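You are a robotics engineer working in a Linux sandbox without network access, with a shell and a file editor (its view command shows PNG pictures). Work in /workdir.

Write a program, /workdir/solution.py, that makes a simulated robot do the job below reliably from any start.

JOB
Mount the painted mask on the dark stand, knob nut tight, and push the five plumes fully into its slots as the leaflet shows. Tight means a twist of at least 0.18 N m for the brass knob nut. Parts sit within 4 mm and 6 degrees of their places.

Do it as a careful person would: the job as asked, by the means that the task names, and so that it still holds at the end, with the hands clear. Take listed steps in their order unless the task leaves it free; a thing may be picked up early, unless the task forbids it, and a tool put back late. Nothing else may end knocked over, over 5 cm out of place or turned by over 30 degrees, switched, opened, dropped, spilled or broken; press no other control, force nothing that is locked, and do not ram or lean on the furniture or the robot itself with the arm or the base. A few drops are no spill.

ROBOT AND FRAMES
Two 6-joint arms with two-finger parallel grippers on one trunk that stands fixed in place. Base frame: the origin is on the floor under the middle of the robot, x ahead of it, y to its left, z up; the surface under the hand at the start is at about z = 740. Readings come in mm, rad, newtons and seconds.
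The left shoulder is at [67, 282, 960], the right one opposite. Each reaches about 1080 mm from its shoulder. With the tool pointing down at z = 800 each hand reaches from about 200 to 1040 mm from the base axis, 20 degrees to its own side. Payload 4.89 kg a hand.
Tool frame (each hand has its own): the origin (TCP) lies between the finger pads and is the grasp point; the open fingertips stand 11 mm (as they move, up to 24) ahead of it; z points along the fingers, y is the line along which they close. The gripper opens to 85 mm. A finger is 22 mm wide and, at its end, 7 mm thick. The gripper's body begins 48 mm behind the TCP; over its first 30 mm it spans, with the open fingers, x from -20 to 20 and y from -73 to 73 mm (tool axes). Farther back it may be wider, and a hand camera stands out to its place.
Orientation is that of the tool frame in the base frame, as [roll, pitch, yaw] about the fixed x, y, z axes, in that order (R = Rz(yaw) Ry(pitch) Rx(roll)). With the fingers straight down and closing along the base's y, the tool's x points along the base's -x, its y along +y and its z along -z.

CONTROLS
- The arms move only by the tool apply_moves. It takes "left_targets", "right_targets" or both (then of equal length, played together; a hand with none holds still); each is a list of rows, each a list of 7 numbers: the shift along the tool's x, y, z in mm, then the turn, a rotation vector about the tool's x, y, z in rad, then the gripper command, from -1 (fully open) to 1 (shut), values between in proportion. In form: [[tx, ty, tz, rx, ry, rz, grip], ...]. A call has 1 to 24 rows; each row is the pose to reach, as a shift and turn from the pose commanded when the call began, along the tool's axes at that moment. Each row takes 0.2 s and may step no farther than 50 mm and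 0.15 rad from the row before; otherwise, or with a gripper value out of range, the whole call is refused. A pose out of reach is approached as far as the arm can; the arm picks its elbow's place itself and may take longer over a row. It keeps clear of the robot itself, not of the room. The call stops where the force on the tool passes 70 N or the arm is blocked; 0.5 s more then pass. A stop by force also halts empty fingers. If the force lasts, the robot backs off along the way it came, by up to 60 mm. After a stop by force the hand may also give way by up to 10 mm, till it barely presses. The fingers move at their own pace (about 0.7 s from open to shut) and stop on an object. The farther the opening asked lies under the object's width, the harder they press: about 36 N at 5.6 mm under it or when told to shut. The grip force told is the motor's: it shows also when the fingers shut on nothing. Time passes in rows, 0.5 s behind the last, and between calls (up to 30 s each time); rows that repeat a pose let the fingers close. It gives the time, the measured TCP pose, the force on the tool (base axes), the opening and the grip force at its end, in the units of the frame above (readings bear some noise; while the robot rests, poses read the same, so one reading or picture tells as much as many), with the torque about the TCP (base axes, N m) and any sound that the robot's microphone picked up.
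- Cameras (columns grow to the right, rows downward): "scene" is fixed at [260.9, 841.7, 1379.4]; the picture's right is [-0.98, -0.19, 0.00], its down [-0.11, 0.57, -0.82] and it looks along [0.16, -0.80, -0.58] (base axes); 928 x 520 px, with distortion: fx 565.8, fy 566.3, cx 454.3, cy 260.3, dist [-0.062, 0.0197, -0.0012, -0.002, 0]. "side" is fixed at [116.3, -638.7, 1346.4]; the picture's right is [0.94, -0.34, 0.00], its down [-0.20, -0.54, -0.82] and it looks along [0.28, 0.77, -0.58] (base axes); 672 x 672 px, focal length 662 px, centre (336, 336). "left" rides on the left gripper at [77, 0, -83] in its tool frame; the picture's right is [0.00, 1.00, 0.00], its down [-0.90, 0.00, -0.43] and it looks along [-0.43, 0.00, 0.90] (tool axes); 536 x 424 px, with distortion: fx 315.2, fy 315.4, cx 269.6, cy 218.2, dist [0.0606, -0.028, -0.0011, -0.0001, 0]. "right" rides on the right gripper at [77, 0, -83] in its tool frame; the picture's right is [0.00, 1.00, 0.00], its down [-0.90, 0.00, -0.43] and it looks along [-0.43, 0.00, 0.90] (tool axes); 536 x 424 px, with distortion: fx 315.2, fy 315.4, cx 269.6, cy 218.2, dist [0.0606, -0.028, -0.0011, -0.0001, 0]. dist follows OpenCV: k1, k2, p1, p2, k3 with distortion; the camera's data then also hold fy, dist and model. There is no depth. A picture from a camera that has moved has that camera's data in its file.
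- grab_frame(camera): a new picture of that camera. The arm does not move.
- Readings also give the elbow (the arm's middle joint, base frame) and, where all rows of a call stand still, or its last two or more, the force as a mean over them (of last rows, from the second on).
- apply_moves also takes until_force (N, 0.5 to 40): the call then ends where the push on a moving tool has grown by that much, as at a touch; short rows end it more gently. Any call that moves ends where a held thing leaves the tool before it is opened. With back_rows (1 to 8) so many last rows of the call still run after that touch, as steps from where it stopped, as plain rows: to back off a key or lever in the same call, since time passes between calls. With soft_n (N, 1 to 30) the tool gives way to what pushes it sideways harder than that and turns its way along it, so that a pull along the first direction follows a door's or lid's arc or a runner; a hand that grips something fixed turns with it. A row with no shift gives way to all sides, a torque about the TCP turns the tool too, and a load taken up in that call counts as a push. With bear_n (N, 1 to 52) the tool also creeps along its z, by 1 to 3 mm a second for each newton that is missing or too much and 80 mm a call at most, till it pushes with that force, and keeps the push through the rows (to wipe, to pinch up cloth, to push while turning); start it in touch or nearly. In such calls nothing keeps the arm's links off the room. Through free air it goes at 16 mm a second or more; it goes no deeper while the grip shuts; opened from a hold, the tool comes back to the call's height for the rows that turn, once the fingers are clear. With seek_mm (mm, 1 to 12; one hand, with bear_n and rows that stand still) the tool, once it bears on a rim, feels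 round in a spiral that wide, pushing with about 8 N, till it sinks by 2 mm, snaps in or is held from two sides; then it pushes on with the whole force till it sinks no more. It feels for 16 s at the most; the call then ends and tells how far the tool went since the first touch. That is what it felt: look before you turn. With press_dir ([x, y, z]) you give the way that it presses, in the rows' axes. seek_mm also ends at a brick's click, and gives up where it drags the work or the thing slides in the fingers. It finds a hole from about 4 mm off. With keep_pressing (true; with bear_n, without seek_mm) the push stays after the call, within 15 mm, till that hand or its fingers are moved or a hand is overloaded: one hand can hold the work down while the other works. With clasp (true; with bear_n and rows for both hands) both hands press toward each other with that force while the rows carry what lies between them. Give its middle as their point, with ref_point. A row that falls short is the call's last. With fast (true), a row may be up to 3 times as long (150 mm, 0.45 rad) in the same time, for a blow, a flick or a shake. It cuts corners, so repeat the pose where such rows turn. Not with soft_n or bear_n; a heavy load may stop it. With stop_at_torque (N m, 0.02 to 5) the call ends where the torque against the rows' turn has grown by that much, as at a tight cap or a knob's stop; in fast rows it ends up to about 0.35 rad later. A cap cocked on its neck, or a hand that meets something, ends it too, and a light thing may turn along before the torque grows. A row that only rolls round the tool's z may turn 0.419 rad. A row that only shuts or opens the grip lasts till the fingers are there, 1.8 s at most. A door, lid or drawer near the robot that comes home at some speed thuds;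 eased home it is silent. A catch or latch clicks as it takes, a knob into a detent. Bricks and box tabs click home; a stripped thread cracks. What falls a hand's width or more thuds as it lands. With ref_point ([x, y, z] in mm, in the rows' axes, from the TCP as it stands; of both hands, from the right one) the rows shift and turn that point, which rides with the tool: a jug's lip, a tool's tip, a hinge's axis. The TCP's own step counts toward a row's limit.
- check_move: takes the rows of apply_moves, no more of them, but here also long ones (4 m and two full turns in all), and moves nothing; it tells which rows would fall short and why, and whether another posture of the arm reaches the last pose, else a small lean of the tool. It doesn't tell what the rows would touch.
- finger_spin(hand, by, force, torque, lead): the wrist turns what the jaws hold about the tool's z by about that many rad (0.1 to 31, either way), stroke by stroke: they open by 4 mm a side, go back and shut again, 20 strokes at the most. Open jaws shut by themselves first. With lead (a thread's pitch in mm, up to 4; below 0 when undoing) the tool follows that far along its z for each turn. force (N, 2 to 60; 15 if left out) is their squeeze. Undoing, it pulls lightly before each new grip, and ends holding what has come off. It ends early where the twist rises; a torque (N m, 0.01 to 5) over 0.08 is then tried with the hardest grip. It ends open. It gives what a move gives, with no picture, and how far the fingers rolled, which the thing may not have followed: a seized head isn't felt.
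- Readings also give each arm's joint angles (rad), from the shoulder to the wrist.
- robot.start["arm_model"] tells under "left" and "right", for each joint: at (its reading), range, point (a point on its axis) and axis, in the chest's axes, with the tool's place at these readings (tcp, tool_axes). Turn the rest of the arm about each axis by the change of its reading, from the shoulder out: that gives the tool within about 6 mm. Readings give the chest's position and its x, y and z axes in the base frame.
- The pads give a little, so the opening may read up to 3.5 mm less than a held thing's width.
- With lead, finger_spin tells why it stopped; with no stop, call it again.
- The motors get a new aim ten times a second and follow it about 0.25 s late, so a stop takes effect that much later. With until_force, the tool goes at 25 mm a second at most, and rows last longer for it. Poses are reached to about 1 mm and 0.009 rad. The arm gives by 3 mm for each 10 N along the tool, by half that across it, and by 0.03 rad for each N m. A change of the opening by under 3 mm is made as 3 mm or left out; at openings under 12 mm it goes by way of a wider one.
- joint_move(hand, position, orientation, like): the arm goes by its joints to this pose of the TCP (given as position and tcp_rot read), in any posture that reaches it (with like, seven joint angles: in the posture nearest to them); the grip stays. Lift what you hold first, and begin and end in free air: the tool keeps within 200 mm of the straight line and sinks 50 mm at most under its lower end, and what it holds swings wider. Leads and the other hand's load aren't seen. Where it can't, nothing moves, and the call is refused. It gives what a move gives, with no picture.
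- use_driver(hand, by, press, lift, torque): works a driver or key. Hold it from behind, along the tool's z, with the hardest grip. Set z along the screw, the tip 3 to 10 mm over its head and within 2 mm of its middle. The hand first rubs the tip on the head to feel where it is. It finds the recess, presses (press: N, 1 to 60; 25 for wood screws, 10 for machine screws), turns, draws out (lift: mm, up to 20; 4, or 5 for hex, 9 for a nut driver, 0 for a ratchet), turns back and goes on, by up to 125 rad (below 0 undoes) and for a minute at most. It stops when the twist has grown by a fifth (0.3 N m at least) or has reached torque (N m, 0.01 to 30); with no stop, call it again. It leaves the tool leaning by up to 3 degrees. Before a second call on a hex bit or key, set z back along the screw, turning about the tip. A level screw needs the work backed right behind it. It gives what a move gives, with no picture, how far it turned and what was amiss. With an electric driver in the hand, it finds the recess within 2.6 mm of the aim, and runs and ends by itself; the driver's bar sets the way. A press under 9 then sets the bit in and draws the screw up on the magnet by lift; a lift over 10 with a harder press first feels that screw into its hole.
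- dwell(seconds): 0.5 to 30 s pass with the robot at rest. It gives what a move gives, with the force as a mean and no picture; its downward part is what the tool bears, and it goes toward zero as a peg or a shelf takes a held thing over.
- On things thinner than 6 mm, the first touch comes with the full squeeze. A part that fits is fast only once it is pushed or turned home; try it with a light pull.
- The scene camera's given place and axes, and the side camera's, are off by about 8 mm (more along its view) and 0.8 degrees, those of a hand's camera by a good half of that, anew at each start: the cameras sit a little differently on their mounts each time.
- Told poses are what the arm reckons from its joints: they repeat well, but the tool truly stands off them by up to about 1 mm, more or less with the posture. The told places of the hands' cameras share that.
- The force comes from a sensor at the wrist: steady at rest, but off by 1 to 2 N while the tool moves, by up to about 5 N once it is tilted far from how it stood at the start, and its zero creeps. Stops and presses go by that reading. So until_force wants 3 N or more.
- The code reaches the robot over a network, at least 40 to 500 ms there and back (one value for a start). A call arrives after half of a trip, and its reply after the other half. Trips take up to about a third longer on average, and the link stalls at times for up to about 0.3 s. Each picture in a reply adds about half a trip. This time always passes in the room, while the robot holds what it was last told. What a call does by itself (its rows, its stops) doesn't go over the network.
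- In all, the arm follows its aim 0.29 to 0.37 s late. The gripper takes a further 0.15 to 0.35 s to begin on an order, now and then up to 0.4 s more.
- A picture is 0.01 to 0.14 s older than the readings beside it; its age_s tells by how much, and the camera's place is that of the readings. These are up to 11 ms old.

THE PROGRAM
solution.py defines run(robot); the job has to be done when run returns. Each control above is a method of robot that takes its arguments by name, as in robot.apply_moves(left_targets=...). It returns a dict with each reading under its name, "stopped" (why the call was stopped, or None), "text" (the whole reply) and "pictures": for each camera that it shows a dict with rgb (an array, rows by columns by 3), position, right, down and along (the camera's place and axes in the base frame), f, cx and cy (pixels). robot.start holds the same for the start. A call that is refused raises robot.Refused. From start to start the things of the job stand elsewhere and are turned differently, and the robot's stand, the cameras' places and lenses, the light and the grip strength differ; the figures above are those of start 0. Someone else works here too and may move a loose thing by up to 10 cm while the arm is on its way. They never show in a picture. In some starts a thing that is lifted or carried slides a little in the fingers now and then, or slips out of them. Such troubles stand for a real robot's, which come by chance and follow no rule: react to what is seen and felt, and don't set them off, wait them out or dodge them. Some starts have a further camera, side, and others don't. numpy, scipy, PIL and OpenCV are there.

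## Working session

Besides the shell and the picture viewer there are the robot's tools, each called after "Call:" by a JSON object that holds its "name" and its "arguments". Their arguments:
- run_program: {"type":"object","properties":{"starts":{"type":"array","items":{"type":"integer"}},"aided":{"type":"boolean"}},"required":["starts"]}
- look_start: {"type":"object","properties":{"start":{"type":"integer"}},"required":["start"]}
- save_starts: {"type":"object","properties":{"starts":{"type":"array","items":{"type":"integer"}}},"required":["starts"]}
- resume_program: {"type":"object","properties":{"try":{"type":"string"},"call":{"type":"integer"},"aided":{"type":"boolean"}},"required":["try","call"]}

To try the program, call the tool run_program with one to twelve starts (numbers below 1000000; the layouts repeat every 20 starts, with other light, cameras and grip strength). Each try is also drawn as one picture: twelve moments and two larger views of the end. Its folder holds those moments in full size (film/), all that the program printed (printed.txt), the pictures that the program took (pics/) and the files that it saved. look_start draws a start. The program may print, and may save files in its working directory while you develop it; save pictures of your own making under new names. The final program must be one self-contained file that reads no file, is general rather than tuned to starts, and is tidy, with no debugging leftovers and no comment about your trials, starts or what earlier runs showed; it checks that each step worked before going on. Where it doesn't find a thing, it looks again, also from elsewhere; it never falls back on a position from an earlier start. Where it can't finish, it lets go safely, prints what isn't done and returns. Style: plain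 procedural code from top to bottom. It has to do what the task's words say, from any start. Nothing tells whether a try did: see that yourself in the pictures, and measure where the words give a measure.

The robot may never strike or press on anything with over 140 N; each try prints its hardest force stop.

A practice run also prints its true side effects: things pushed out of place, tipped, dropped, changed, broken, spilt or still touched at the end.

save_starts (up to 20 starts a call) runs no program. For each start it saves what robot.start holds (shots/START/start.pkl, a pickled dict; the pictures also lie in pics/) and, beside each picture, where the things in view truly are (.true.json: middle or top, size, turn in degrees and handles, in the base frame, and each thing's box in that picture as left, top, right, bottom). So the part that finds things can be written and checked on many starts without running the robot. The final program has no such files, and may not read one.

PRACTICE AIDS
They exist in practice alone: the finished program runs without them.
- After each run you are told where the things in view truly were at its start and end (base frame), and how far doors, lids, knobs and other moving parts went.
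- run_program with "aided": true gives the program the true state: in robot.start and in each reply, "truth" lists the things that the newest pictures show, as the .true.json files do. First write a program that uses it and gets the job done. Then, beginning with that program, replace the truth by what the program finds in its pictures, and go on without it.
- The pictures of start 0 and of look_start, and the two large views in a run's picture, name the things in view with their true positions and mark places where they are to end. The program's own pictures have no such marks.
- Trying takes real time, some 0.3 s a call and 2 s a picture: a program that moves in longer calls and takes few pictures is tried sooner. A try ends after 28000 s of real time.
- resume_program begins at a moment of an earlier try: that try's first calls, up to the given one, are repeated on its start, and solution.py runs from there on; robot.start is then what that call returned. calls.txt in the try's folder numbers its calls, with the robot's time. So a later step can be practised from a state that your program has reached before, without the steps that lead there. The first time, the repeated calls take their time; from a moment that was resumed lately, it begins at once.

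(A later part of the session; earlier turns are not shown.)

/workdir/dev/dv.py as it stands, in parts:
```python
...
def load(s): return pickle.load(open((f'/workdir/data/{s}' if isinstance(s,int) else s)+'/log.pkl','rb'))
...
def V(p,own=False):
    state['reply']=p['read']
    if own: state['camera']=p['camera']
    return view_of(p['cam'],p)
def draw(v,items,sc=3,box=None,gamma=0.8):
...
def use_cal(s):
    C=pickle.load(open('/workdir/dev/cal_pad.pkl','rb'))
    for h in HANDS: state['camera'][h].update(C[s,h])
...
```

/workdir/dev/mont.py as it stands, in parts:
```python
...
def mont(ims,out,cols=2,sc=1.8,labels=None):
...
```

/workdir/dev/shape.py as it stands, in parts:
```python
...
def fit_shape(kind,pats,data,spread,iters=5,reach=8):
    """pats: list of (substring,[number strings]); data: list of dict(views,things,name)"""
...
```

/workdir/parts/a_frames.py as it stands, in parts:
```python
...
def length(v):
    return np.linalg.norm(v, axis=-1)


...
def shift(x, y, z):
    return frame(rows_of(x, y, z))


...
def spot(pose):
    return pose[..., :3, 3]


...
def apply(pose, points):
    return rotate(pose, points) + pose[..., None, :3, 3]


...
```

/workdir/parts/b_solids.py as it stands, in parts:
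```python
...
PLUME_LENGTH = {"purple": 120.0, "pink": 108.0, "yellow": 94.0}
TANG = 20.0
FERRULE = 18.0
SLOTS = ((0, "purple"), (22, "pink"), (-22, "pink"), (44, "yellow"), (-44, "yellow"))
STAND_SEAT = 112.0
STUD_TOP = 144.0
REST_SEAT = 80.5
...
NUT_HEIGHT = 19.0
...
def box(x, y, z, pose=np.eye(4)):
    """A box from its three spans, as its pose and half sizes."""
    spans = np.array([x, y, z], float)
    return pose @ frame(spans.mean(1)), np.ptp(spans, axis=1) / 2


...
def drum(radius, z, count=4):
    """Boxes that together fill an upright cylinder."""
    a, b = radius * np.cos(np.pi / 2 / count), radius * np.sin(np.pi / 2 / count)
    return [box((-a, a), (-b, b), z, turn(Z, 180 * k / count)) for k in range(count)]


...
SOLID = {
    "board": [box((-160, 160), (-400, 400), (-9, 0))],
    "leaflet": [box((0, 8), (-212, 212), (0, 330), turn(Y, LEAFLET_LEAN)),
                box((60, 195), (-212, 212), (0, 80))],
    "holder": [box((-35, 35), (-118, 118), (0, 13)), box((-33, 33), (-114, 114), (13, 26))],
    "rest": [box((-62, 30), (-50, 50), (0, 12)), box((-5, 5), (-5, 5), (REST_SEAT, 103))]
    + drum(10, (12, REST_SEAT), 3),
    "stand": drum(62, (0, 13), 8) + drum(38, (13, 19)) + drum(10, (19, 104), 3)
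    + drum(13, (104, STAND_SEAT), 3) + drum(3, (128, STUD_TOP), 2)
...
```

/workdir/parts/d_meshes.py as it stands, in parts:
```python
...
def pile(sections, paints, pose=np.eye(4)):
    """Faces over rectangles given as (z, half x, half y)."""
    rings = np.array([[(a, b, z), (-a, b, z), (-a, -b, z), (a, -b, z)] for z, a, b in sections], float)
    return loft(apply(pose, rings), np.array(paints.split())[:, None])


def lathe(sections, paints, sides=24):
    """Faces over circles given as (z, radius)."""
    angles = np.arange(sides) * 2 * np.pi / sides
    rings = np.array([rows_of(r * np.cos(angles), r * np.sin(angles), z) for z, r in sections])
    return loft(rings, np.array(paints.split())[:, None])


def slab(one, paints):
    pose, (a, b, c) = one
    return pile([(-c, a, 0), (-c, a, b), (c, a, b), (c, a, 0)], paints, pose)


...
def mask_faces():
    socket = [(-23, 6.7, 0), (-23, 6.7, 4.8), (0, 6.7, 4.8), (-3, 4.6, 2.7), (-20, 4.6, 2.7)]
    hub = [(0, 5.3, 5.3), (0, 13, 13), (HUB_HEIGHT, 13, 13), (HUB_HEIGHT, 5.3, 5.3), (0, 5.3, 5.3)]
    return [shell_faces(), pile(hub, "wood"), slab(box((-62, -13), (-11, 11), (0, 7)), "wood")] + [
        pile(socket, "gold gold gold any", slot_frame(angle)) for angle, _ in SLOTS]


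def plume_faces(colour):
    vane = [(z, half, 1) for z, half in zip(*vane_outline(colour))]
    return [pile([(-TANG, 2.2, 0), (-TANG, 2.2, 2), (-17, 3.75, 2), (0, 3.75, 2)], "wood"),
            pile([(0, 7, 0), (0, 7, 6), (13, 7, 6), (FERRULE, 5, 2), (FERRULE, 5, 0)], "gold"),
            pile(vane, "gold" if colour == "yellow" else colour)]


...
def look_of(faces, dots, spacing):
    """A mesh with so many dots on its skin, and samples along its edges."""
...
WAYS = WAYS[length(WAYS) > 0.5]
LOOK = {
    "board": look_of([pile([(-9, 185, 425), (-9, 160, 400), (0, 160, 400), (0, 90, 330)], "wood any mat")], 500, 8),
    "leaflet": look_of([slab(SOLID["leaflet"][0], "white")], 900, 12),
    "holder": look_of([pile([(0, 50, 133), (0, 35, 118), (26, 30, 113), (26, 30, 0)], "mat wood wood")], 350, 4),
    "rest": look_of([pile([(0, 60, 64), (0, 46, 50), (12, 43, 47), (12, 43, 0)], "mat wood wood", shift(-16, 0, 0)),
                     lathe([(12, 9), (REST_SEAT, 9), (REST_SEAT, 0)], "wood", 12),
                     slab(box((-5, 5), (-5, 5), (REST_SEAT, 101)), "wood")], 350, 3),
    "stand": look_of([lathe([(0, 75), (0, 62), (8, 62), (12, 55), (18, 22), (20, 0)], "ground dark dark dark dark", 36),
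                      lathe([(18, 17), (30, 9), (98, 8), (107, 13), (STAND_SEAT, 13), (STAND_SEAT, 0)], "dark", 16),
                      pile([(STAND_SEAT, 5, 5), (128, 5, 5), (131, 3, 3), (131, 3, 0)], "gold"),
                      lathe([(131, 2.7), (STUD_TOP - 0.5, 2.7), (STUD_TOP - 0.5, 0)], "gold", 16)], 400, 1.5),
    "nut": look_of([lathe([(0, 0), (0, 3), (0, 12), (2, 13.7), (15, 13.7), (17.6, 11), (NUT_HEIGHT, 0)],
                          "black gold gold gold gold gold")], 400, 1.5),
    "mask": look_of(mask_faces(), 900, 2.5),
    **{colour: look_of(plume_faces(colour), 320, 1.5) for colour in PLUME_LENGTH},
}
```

View /workdir/dev/v.png

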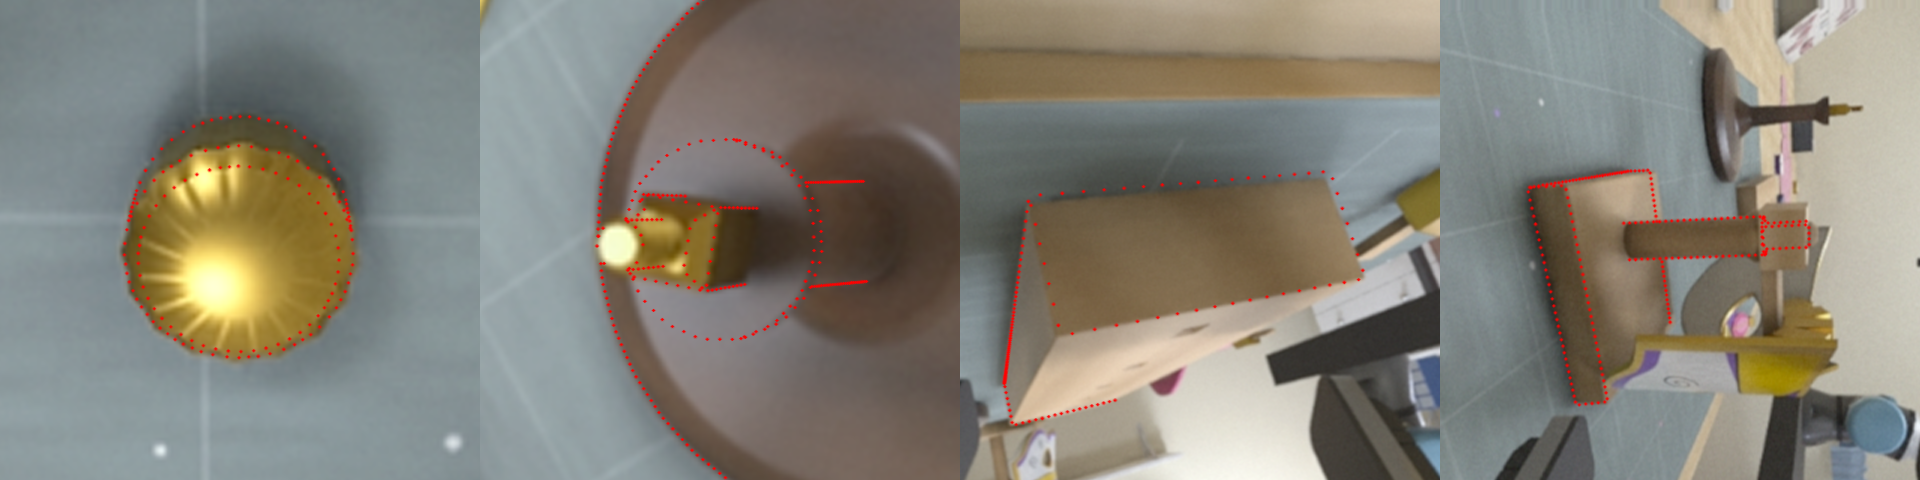

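```bash
cd /workdir && python3 - <<'E'
s=open('parts/d_meshes.py').read()
a=s.index('LOOK = {')
s=s[:a]+'''LOOK = {
    "board": look_of([pile([(-9, 185, 425), (-9, 160, 400), (0, 160, 400), (0, 90, 330)], "wood any mat")], 500, 8),
    "leaflet": look_of([slab(SOLID["leaflet"][0], "white")], 900, 12),
    "holder": look_of([pile([(0, 49, 130), (0, 34, 115), (26, 34, 115), (26, 34, 0)], "mat wood wood")], 350, 4),
    "rest": look_of([pile([(0, 60, 64), (0, 46, 50), (14, 46, 50), (14, 46, 0)], "mat wood wood", shift(-15.5, 0, 0)),
                     lathe([(14, 8.5), (72, 8.5), (REST_SEAT, 12), (REST_SEAT, 0)], "wood", 12),
                     slab(box((-5, 5), (-5, 5), (REST_SEAT, 101)), "wood")], 350, 3),
    "stand": look_of([lathe([(0, 75), (0, 61.8), (10, 61.8), (14, 55), (18, 17), (30, 9.5), (98, 7.7), (107.3, 13),
                             (STAND_SEAT, 13), (STAND_SEAT, 0)], "ground" + " dark" * 8, 30),
                      pile([(STAND_SEAT, 5, 5), (127.3, 5, 5), (130.2, 3, 3), (130.2, 3, 0)], "gold"),
                      lathe([(130.2, 2.7), (STUD_TOP, 2.7), (STUD_TOP, 0)], "gold", 16)], 400, 1.5),
    "nut": look_of([lathe([(0, 0), (0, 3), (0, 11.7), (2.4, 13.9), (15.2, 13.9), (17.3, 12), (NUT_HEIGHT, 0)],
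                          "black" + " gold" * 5)], 400, 1.5),
    "mask": look_of(mask_faces(), 900, 2.5),
    **{colour: look_of(plume_faces(colour), 320, 1.5) for colour in PLUME_LENGTH},
}


'''
open('parts/d_meshes.py','w').write(s)
s=open('parts/b_solids.py').read()
s=s.replace("STAND_SEAT = 112.0","STAND_SEAT = 111.5").replace("STUD_TOP = 144.0","STUD_TOP = 143.2")
s=s.replace('''[box((-35, 35), (-118, 118), (0, 13)), box((-33, 33), (-114, 114), (13, 26))]''','''[box((-34, 34), (-115, 115), (0, 26))]''')
s=s.replace('''[box((-62, 30), (-50, 50), (0, 12)), box((-5, 5), (-5, 5), (REST_SEAT, 103))]
    + drum(10, (12, REST_SEAT), 3),''','''[box((-62, 31), (-50, 50), (0, 14)), box((-5, 5), (-5, 5), (REST_SEAT, 105))]
    + drum(11, (14, REST_SEAT), 3),''').replace("drum(62, (0, 13), 8)","drum(62, (0, 14), 8)")
open('parts/b_solids.py','w').write(s)
E
cat > dev/t15.py <<'E'
from shape import *
ims=[]
for kind in sys.argv[1:]:
    data=[]
    for s in (1,3,7,10,12,13,16,18,2,17):
        L=load(s); use_cal(s); C=pickle.load(open(f'dev/coarse_{s}.pkl','rb')); T=L[0]['things']; n=kind+' plume '+('2' if s==2 and kind=='pink' else '1'); c=shift(0,0,40)
        m=min((k for k in T if kind in k),key=lambda k:length(spot(T[k]@c-C[n]@c)))
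        data.append(dict(views=[V(p) for p in L if p['name']==m],things=C,name=n))
    L=load('runs/003_start0'); use_cal(0); C=pickle.load(open(f'dev/coarse_0.pkl','rb'))
    data.append(dict(views=[V(p) for p in L[30:37]+L[39:51:2]],things=C,name=kind+' plume 1')) if 'read' in L[0] else 0
    lk=fit_shape(kind,[('"%s": %.1f'%(kind,PLUME_LENGTH[kind]),'%.1f'%PLUME_LENGTH[kind]),('TANG = 20.0','20.0'),('FERRULE = 18.0','18.0'),('[5.6, 9.1, 12.4, 15.2, 16.5, 16.2, 13.9, 9.0, 0]','5.6 9.1 12.4 15.2 16.5 16.2 13.9 9.0'),('(-TANG, 2.2, 0), (-TANG, 2.2, 2), (-17, 3.75, 2), (0, 3.75, 2)','2.2 2 17 3.75'),('(0, 7, 0), (0, 7, 6), (13, 7, 6), (FERRULE, 5, 2), (FERRULE, 5, 0)','7 6 13 5 2')],data,[3,3,3,.05,.05,.15],5,10)
    for d in (data[0],data[8] if kind=='pink' else data[9]):
        T=d['things'][d['name']]; ims.append(draw(d['views'][0],[(lk,T,(0,0,255))],3,(apply(T,np.array([[0,0,35.]]))[0],(105,105))))
mont(ims,'dev/v.png',3,1)
E
export OMP_NUM_THREADS=1 OPENBLAS_NUM_THREADS=1; python3 dev/t15.py purple pink yellow
```

```text
0 0.5099415819242279
1 0.5302900352499721
2 0.5298734525022902
3 0.5300775290256814
4 0.5298661031758448
"purple": 120.0 120.0>119.60(0.1)
TANG = 20.0 20.0>20.13(0.1)
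FERRULE = 18.0 18.0>17.51(0.1)
[5.6, 9.1, 12.4, 15.2, 16.5, 16.2, 13.9, 9.0, 0] 5.6>5.62(0.1) 9.1>9.16(0.1) 12.4>12.28(0.1) 15.2>14.88(0.1) 16.5>16.44(0.1) 16.2>15.71(0.1) 13.9>13.16(0.1) 9.0>9.20(0.1)
(-TANG, 2.2, 0), (-TANG, 2.2, 2), (-17, 3.75, 2),  2.2>1.83(0.2) 2>1.60(0.1) 17>17.57(0.2) 3.75>3.52(0.0)
(0, 7, 0), (0, 7, 6), (13, 7, 6), (FERRULE, 5, 2), 7>7.09(0.0) 6>5.75(0.1) 13>12.73(0.1) 5>5.37(0.2) 2>1.44(0.3)
0 0.5380217821556182
1 0.5595992782871432
2 0.5596789220585228
3 0.5599481822990776
4 0.5599480281087934
"pink": 108.0 108.0>107.94(0.1)
TANG = 20.0 20.0>19.95(0.1)
FERRULE = 18.0 18.0>17.76(0.1)
[5.6, 9.1, 12.4, 15.2, 16.5, 16.2, 13.9, 9.0, 0] 5.6>5.78(0.1) 9.1>9.23(0.1) 12.4>12.37(0.1) 15.2>14.95(0.1) 16.5>16.54(0.1) 16.2>15.71(0.1) 13.9>13.17(0.1) 9.0>9.19(0.1)
(-TANG, 2.2, 0), (-TANG, 2.2, 2), (-17, 3.75, 2),  2.2>1.92(0.2) 2>1.37(0.1) 17>16.98(0.3) 3.75>3.56(0.0)
(0, 7, 0), (0, 7, 6), (13, 7, 6), (FERRULE, 5, 2), 7>7.09(0.0) 6>5.49(0.1) 13>12.98(0.1) 5>5.40(0.2) 2>0.92(0.4)
0 0.5329192583897651
1 0.5687861976698986
2 0.5691718601928707
3 0.5692780582661463
4 0.5691283879295603
"yellow": 94.0 94.0>93.87(0.1)
TANG = 20.0 20.0>19.94(0.1)
FERRULE = 18.0 18.0>18.10(0.1)
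[5.6, 9.1, 12.4, 15.2, 16.5, 16.2, 13.9, 9.0, 0] 5.6>6.23(0.1) 9.1>9.59(0.1) 12.4>12.48(0.1) 15.2>15.04(0.1) 16.5>16.53(0.1) 16.2>15.67(0.1) 13.9>13.14(0.1) 9.0>9.24(0.1)
(-TANG, 2.2, 0), (-TANG, 2.2, 2), (-17, 3.75, 2),  2.2>1.94(0.2) 2>1.22(0.1) 17>16.73(0.3) 3.75>3.64(0.0)
(0, 7, 0), (0, 7, 6), (13, 7, 6), (FERRULE, 5, 2), 7>7.15(0.0) 6>5.11(0.1) 13>13.02(0.1) 5>5.86(0.1) 2>1.01(0.3)
```

View /workdir/dev/v.png

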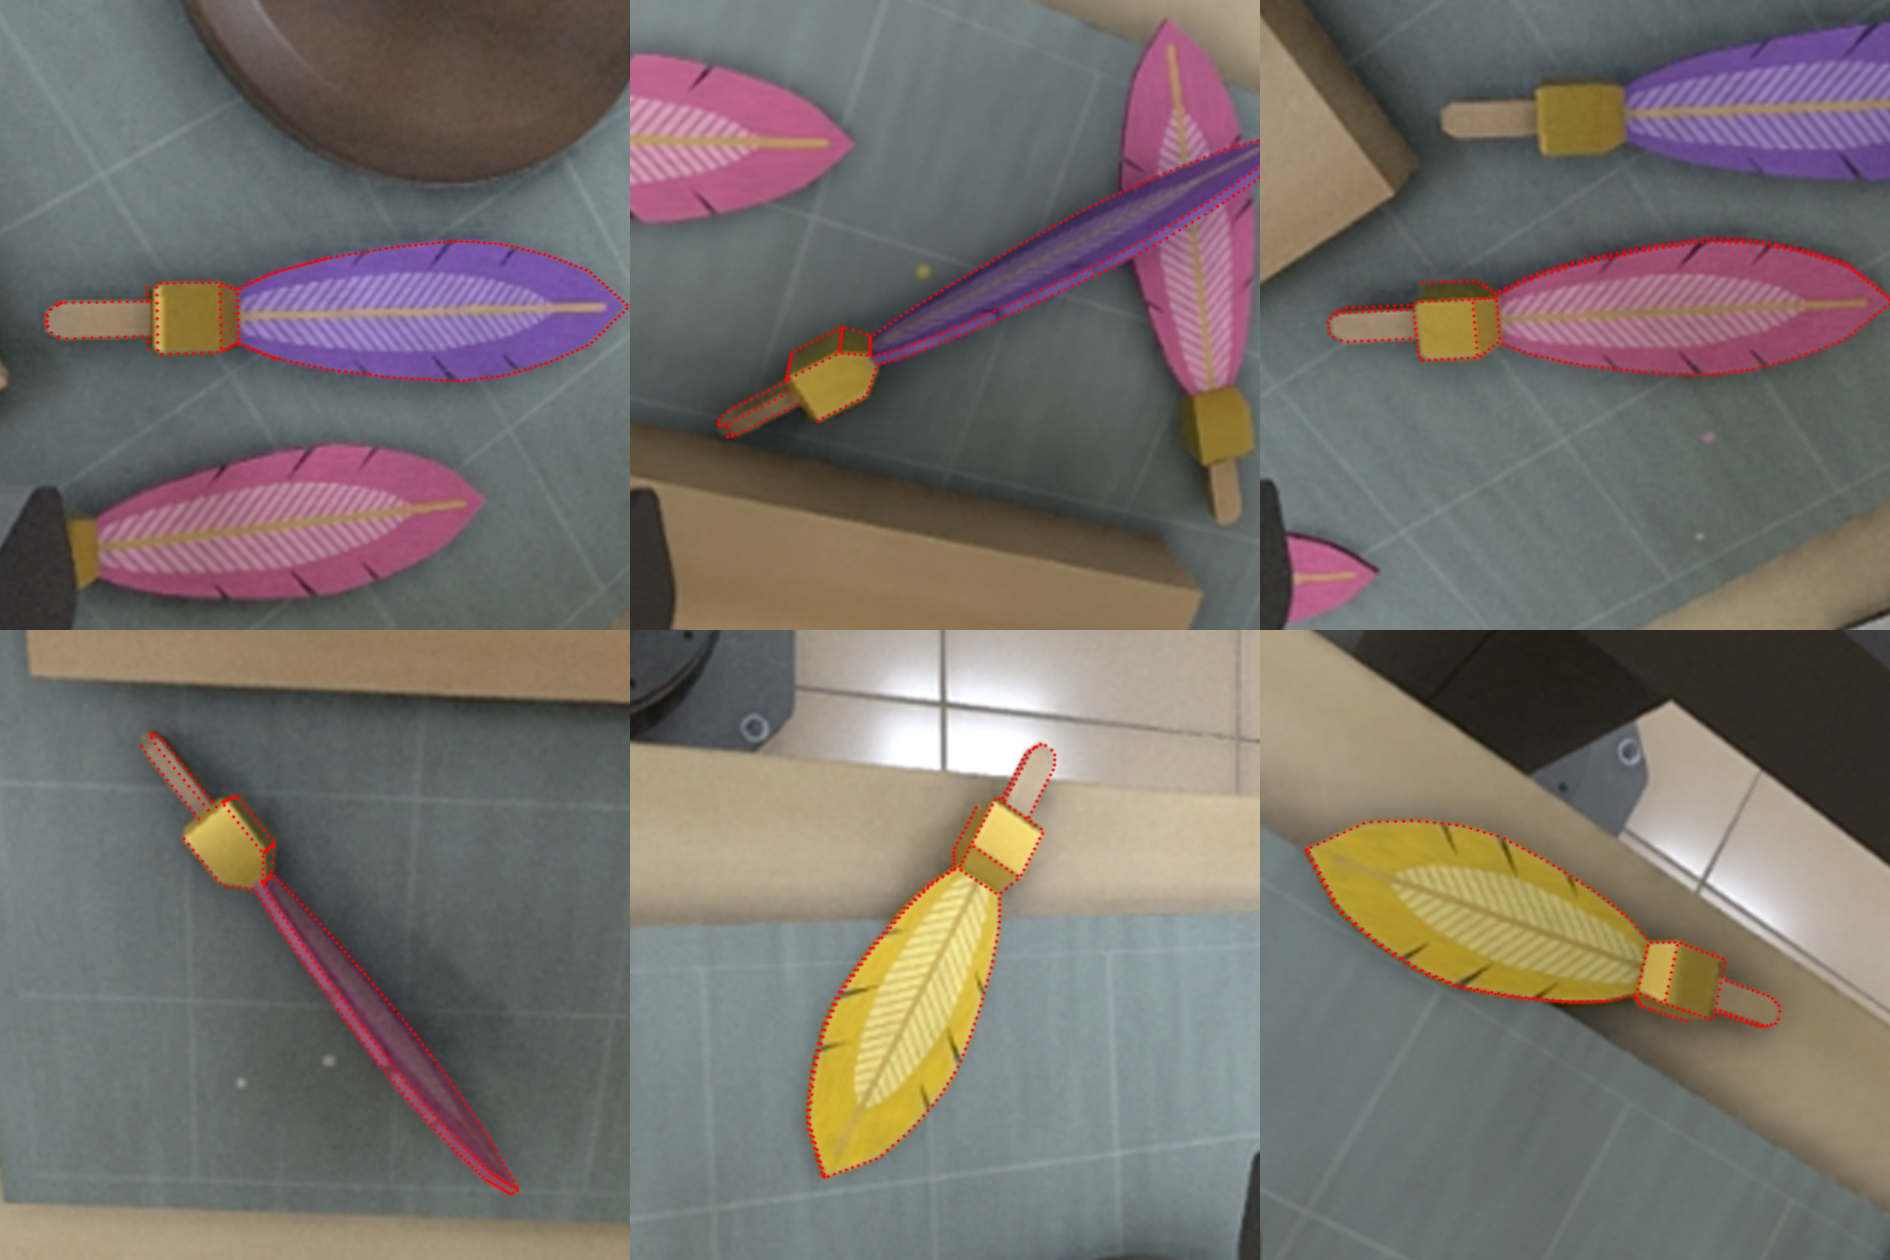

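```bash
cd /workdir && ls . parts dev runs && cat parts/a_frames.py parts/b_solids.py
```

```text
.:
data
dev
parts
pics
runs
shots
solution.py
start0

dev:
aid.py
base0.py
build.py
cal0.py
cal_all.pkl
cal_pad.pkl
cal_s0.pkl
coarse_0.pkl
coarse_1.pkl
coarse_10.pkl
coarse_11.pkl
coarse_12.pkl
coarse_13.pkl
coarse_14.pkl
coarse_15.pkl
coarse_16.pkl
coarse_17.pkl
coarse_18.pkl
coarse_2.pkl
coarse_3.pkl
coarse_4.pkl
coarse_5.pkl
coarse_6.pkl
coarse_7.pkl
coarse_8.pkl
coarse_9.pkl
collect.py
colours.pkl
crop.py
dv.py
exp1.py
hook.py
ls_truth.py
m0.png
m12.png
m16.png
m4.png
m8.png
mont.py
shape.py
t1.py
t10.py
t11.py
t12.py
t13.py
t14.py
t15.py
t2.py
t3.py
t4.py
t5.py
t6.py
t7.py
t8.py
t9.py
v.png
v1.png

parts:
a_frames.py
b_solids.py
c_motion.py
d_meshes.py
e_vision.py
f_search.py

runs:
002_start0
003_start0
004_start0
005_start0
005_start10
005_start12
005_start13
005_start20
005_start4
006_start12
007_start0
007_start1
007_start2
008_start10
008_start11
008_start3
008_start4
008_start5
008_start6
008_start7
008_start8
008_start9
009_start12
009_start13
009_start14
009_start15
009_start16
009_start17
009_start18
009_start19
010_start39
"""Mount the painted mask on its stand, tighten the knob nut and push in the five plumes.

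Lengths are in mm and poses are 4 x 4 matrices. The file reads from top to bottom: frames,
shapes, arm motion, vision, handling, and last the steps of the leaflet.
"""
import itertools

import cv2
import numpy as np
from scipy.spatial.distance import cdist
from scipy.spatial.transform import Rotation

TABLE_Z = 740.0
BOARD_Z = TABLE_Z + 9
HANDS = ("left", "right")
OTHER = {"left": "right", "right": "left"}
X, Y, Z = np.eye(3)

state = {}   # the robot, its last readings, and what each hand was told and holds
things = {}  # name -> pose in the base frame, of all that has been found


class Trouble(Exception):
    """A step did not go as planned."""


# ---------------------------------------------------------------- frames

def length(v):
    return np.linalg.norm(v, axis=-1)


def unit(v):
    return np.asarray(v, float) / (length(v)[..., None] + 1e-12)


def rows_of(*columns):
    """Stacks numbers or arrays as the last axis."""
    return np.stack(np.broadcast_arrays(*columns), -1).astype(float)


def grid(*values):
    """All combinations of the values, as one flat array for each."""
    return [a.ravel().astype(float) for a in np.meshgrid(*values, indexing="ij")]


def frame(position, axes=np.eye(3)):
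    position = np.asarray(position, float)
    pose = np.zeros(np.broadcast_shapes(position.shape[:-1], axes.shape[:-2]) + (4, 4))
    pose[..., :3, :3], pose[..., :3, 3], pose[..., 3, 3] = axes, position, 1
    return pose


def shift(x, y, z):
    return frame(rows_of(x, y, z))


def nudge(six):
    """The pose for a shift and a rotation vector."""
    six = np.asarray(six, float)
    return frame(six[..., :3], Rotation.from_rotvec(six[..., 3:]).as_matrix())


def as_six(pose):
    return np.concatenate([spot(pose), Rotation.from_matrix(pose[..., :3, :3]).as_rotvec()], -1)


def turn(axis, degrees):
    return frame([0, 0, 0], Rotation.from_rotvec(np.radians(degrees)[..., None] * axis).as_matrix())


def pointing(position, z, x):
    """The pose with this z axis, and its x axis as near to x as can be."""
    z = unit(z)
    y = unit(np.cross(z, x))
    return frame(position, rows_of(np.cross(y, z), y, z))


def spot(pose):
    return pose[..., :3, 3]


def inverse(pose):
    return np.linalg.inv(pose)


def rotate(pose, vectors):
    return vectors @ np.swapaxes(pose[..., :3, :3], -1, -2)


def apply(pose, points):
    return rotate(pose, points) + pose[..., None, :3, 3]


def angle_between(a, b):
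    """The turn from one pose to another, in degrees."""
    trace = (a[..., :3, :3] * b[..., :3, :3]).sum((-1, -2))
    return np.degrees(np.arccos(np.clip((trace - 1) / 2, -1, 1)))


def tilt(pose):
    return np.degrees(np.arccos(np.clip(pose[..., 2, 2], -1, 1)))


def heading(pose):
    return np.degrees(np.arctan2(pose[..., 1, 0], pose[..., 0, 0]))


# ---------------------------------------------------------------- solid shapes
# Stand, rest, holder and nut have their origin in the middle of their foot, the board in the
# middle of its top and the leaflet in the middle of its lower edge. The mask has it under its
# hub and faces -x. A plume has it where the tang leaves the ferrule, with z toward its tip and
# x across its vane.

PLUME_LENGTH = {"purple": 120.0, "pink": 108.0, "yellow": 94.0}
TANG = 20.0
FERRULE = 18.0
SLOTS = ((0, "purple"), (22, "pink"), (-22, "pink"), (44, "yellow"), (-44, "yellow"))
STAND_SEAT = 111.5
STUD_TOP = 143.2
REST_SEAT = 80.5
SHELL_END = 94.5
HUB_WIDTH = 26.0
HUB_HEIGHT = 20.0
NUT_WIDTH = 28.0
NUT_HEIGHT = 19.0
LEAFLET_LEAN = 36.0
CAMERA_MOUNT = pointing([77, 0, -83], [-0.4305, 0, 0.9026], Y)


def kind_of(name):
    return name.split()[0]


def slot_frame(angle):
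    """Where a plume that is home sits in the mask."""
    return shift(-47, 0, -20.5) @ turn(X, angle) @ shift(0, 0, 52.5) @ turn(Z, 90)


def shell_point(y, z, depth=0.0):
    """A point in the middle of the mask's curved shell, or so far behind it."""
    outward = rows_of(-np.sqrt(111.3 ** 2 - y ** 2), y, 0)
    return rows_of(46, 0, z) + outward - depth * unit(outward)


def shell_top(y):
    return np.interp(abs(y), [0, 5, 10, 15, 20, 30, 45, 60, 70, 80, 90, SHELL_END],
                     [35.3, 29.7, 25.9, 23.2, 21.1, 19.8, 19.3, 20.4, 22.1, 24.5, 29.2, 31.9])


def shell_bottom(y):
    return np.interp(abs(y), [0, 15, 30, 50, 60, 70, 80, 87, SHELL_END],
                     [-49.4, -46.7, -52.9, -60, -57.5, -52.5, -42.9, -31.2, -27])


def vane_outline(colour):
    """Heights along a plume, and the half width of its vane there."""
    share = np.array([0, 0.08, 0.2, 0.36, 0.52, 0.64, 0.76, 0.88, 1])
    half = np.array([5.6, 9.1, 12.4, 15.2, 16.5, 16.2, 13.9, 9.0, 0])
    return FERRULE + share * (PLUME_LENGTH[colour] - FERRULE), half


def box(x, y, z, pose=np.eye(4)):
    """A box from its three spans, as its pose and half sizes."""
    spans = np.array([x, y, z], float)
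    return pose @ frame(spans.mean(1)), np.ptp(spans, axis=1) / 2


def bar(a, b, across, half_across, half_thick):
    a, b = np.array(a, float), np.array(b, float)
    return pointing((a + b) / 2, b - a, across), np.array([half_across, half_thick, length(b - a) / 2])


def drum(radius, z, count=4):
    """Boxes that together fill an upright cylinder."""
    a, b = radius * np.cos(np.pi / 2 / count), radius * np.sin(np.pi / 2 / count)
    return [box((-a, a), (-b, b), z, turn(Z, 180 * k / count)) for k in range(count)]


def placed(pose, boxes):
    return [(pose @ own, half) for own, half in boxes]


def plume_boxes(colour):
    z, half = vane_outline(colour)
    half = (half[:-1] + half[1:]) / 2
    return [box((-3.8, 3.8), (-2, 2), (-TANG, 0)), box((-7, 7), (-6, 6), (0, 14)),
            box((-6, 6), (-3, 3), (14, FERRULE))] + [
        box((-w, w), (-1, 1), (low, high)) for low, high, w in zip(z, z[1:], half)]


def mask_boxes():
    boxes = [box((-13, 13), (-13, 13), (0, HUB_HEIGHT)), box((-64, -13), (-11, 11), (0, 7)),
             box((-76, -65), (-5, 5), (-54, -25)), box((-54.5, -52), (-28, 28), (0, 20))]
    boxes += [box((-7, 7), (-5, 5), (-23, 0), slot_frame(angle)) for angle, _ in SLOTS]
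    ends = np.array([4, 14, 28, 42, 56, 68, 78, 87, 94.5])
    ends = np.concatenate([-ends[::-1], ends])
    for a, b in zip(ends, ends[1:]):
        top, bottom = shell_top((a + b) / 2), shell_bottom((a + b) / 2)
        middle = (top + bottom) / 2
        boxes.append(bar(shell_point(a, middle), shell_point(b, middle), Z, top - middle - 1, 1.2))
    return boxes


SOLID = {
    "board": [box((-160, 160), (-400, 400), (-9, 0))],
    "leaflet": [box((0, 8), (-212, 212), (0, 330), turn(Y, LEAFLET_LEAN)),
                box((60, 195), (-212, 212), (0, 80))],
    "holder": [box((-34, 34), (-115, 115), (0, 26))],
    "rest": [box((-62, 31), (-50, 50), (0, 14)), box((-5, 5), (-5, 5), (REST_SEAT, 105))]
    + drum(11, (14, REST_SEAT), 3),
    "stand": drum(62, (0, 14), 8) + drum(38, (13, 19)) + drum(10, (19, 104), 3)
    + drum(13, (104, STAND_SEAT), 3) + drum(3, (128, STUD_TOP), 2)
    + [box((-5, 5), (-5, 5), (STAND_SEAT, 128))],
    "nut": drum(14, (0, 16), 6) + drum(11.5, (16, NUT_HEIGHT)),
    "mask": mask_boxes(),
    **{colour: plume_boxes(colour) for colour in PLUME_LENGTH},
}
TABLE = box((180, 1400), (-2000, 1000), (TABLE_Z - 60, TABLE_Z))
TRUNK = [box((-150, 175), (-560, 560), (600, 810)), box((-190, 10), (-60, 60), (600, 2000))]


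def fingertip(opening):
    """How far the fingertips stand ahead of the TCP."""
    return np.sqrt(57.5 ** 2 - (opening / 2 - 5.7) ** 2) - 33.05


def finger_boxes(opening):
    tip, inner = fingertip(opening), opening / 2
    boxes = []
    for side in (1, -1):
        boxes += [box((-11, 11), (side * inner, side * (inner + 7)), (tip - 37.5, tip)),
                  box((-8, 8), (side * (inner + 5), side * (inner + 13)), (tip - 40, tip - 6))]
    return boxes


def body_boxes(opening):
    """The gripper behind its fingers, with the hand camera."""
    tip, inner = fingertip(opening), opening / 2
    boxes = [box((-20, 20), (-25, 25), (-62, -48)), box((-20, 20), (-40, 40), (-100, -62)),
             box((-36, 36), (-36, 36), (-205, -97)), box((-57, -30), (-18, 18), (-126, -84)),
             bar((35, 0, -120), (75, 0, -102), Y, 8, 7), box((-18, 18), (-15, 15), (-29, 1), CAMERA_MOUNT)]
    for side in (1, -1):
        knuckle, elbow = (0, side * (inner + 7.5), tip - 44.5), (0, side * (inner + 25.5), tip - 51)
        boxes += [box((-19, 19), (side * (inner + 1), side * (inner + 14)), (tip - 51, tip - 38)),
                  box((-14, 14), (side * (inner + 14), side * (inner + 32)), (tip - 58, tip - 43)),
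                  bar(knuckle, (0, side * 13.2, -77.5), X, 19, 6),
                  bar(elbow, (0, side * (58 + opening / 14), -72 - opening / 4), X, 14, 8)]
    return boxes


def balls_in(boxes, corners=True):
    """Spheres (x, y, z, radius) that fill the boxes."""
    balls = []
    for pose, half in boxes:
        radius = half.min()
        counts = np.ceil(2 * (half - radius) / max(1.4 * radius, 6)).astype(int) + 1
        inside = grid(*[np.linspace(-h, h, n) for h, n in zip(half - radius, counts)])
        balls.append(rows_of(*apply(pose, rows_of(*inside)).T, radius))
        if corners:
            balls.append(rows_of(*apply(pose, rows_of(*grid(*zip(-half, half)))).T, 0))
    return np.concatenate(balls)


def box_distance(points, half):
    outside = np.abs(points) - half
    return length(np.maximum(outside, 0)) + np.minimum(outside.max(-1), 0)


def gap(poses, balls, boxes, far=40.0):
    """For each pose, the least distance from the spheres that ride on it to the boxes."""
    least = np.full(len(poses), far)
    middle = (balls[:, :3].min(0, keepdims=True) + balls[:, :3].max(0)) / 2
    reach = (length(balls[:, :3] - middle) + balls[:, 3]).max()
    for pose, half in boxes:
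        local = inverse(pose) @ poses
        near = (box_distance(apply(local, middle)[:, 0], half) - reach < least) & (least > -12)
        if near.any():
            distance = box_distance(apply(local[near], balls[:, :3]), half) - balls[:, 3]
            least[near] = np.minimum(least[near], distance.min(1))
    return least


BALLS = {kind: balls_in(SOLID[kind]) for kind in ("mask", "nut", *PLUME_LENGTH)}
```

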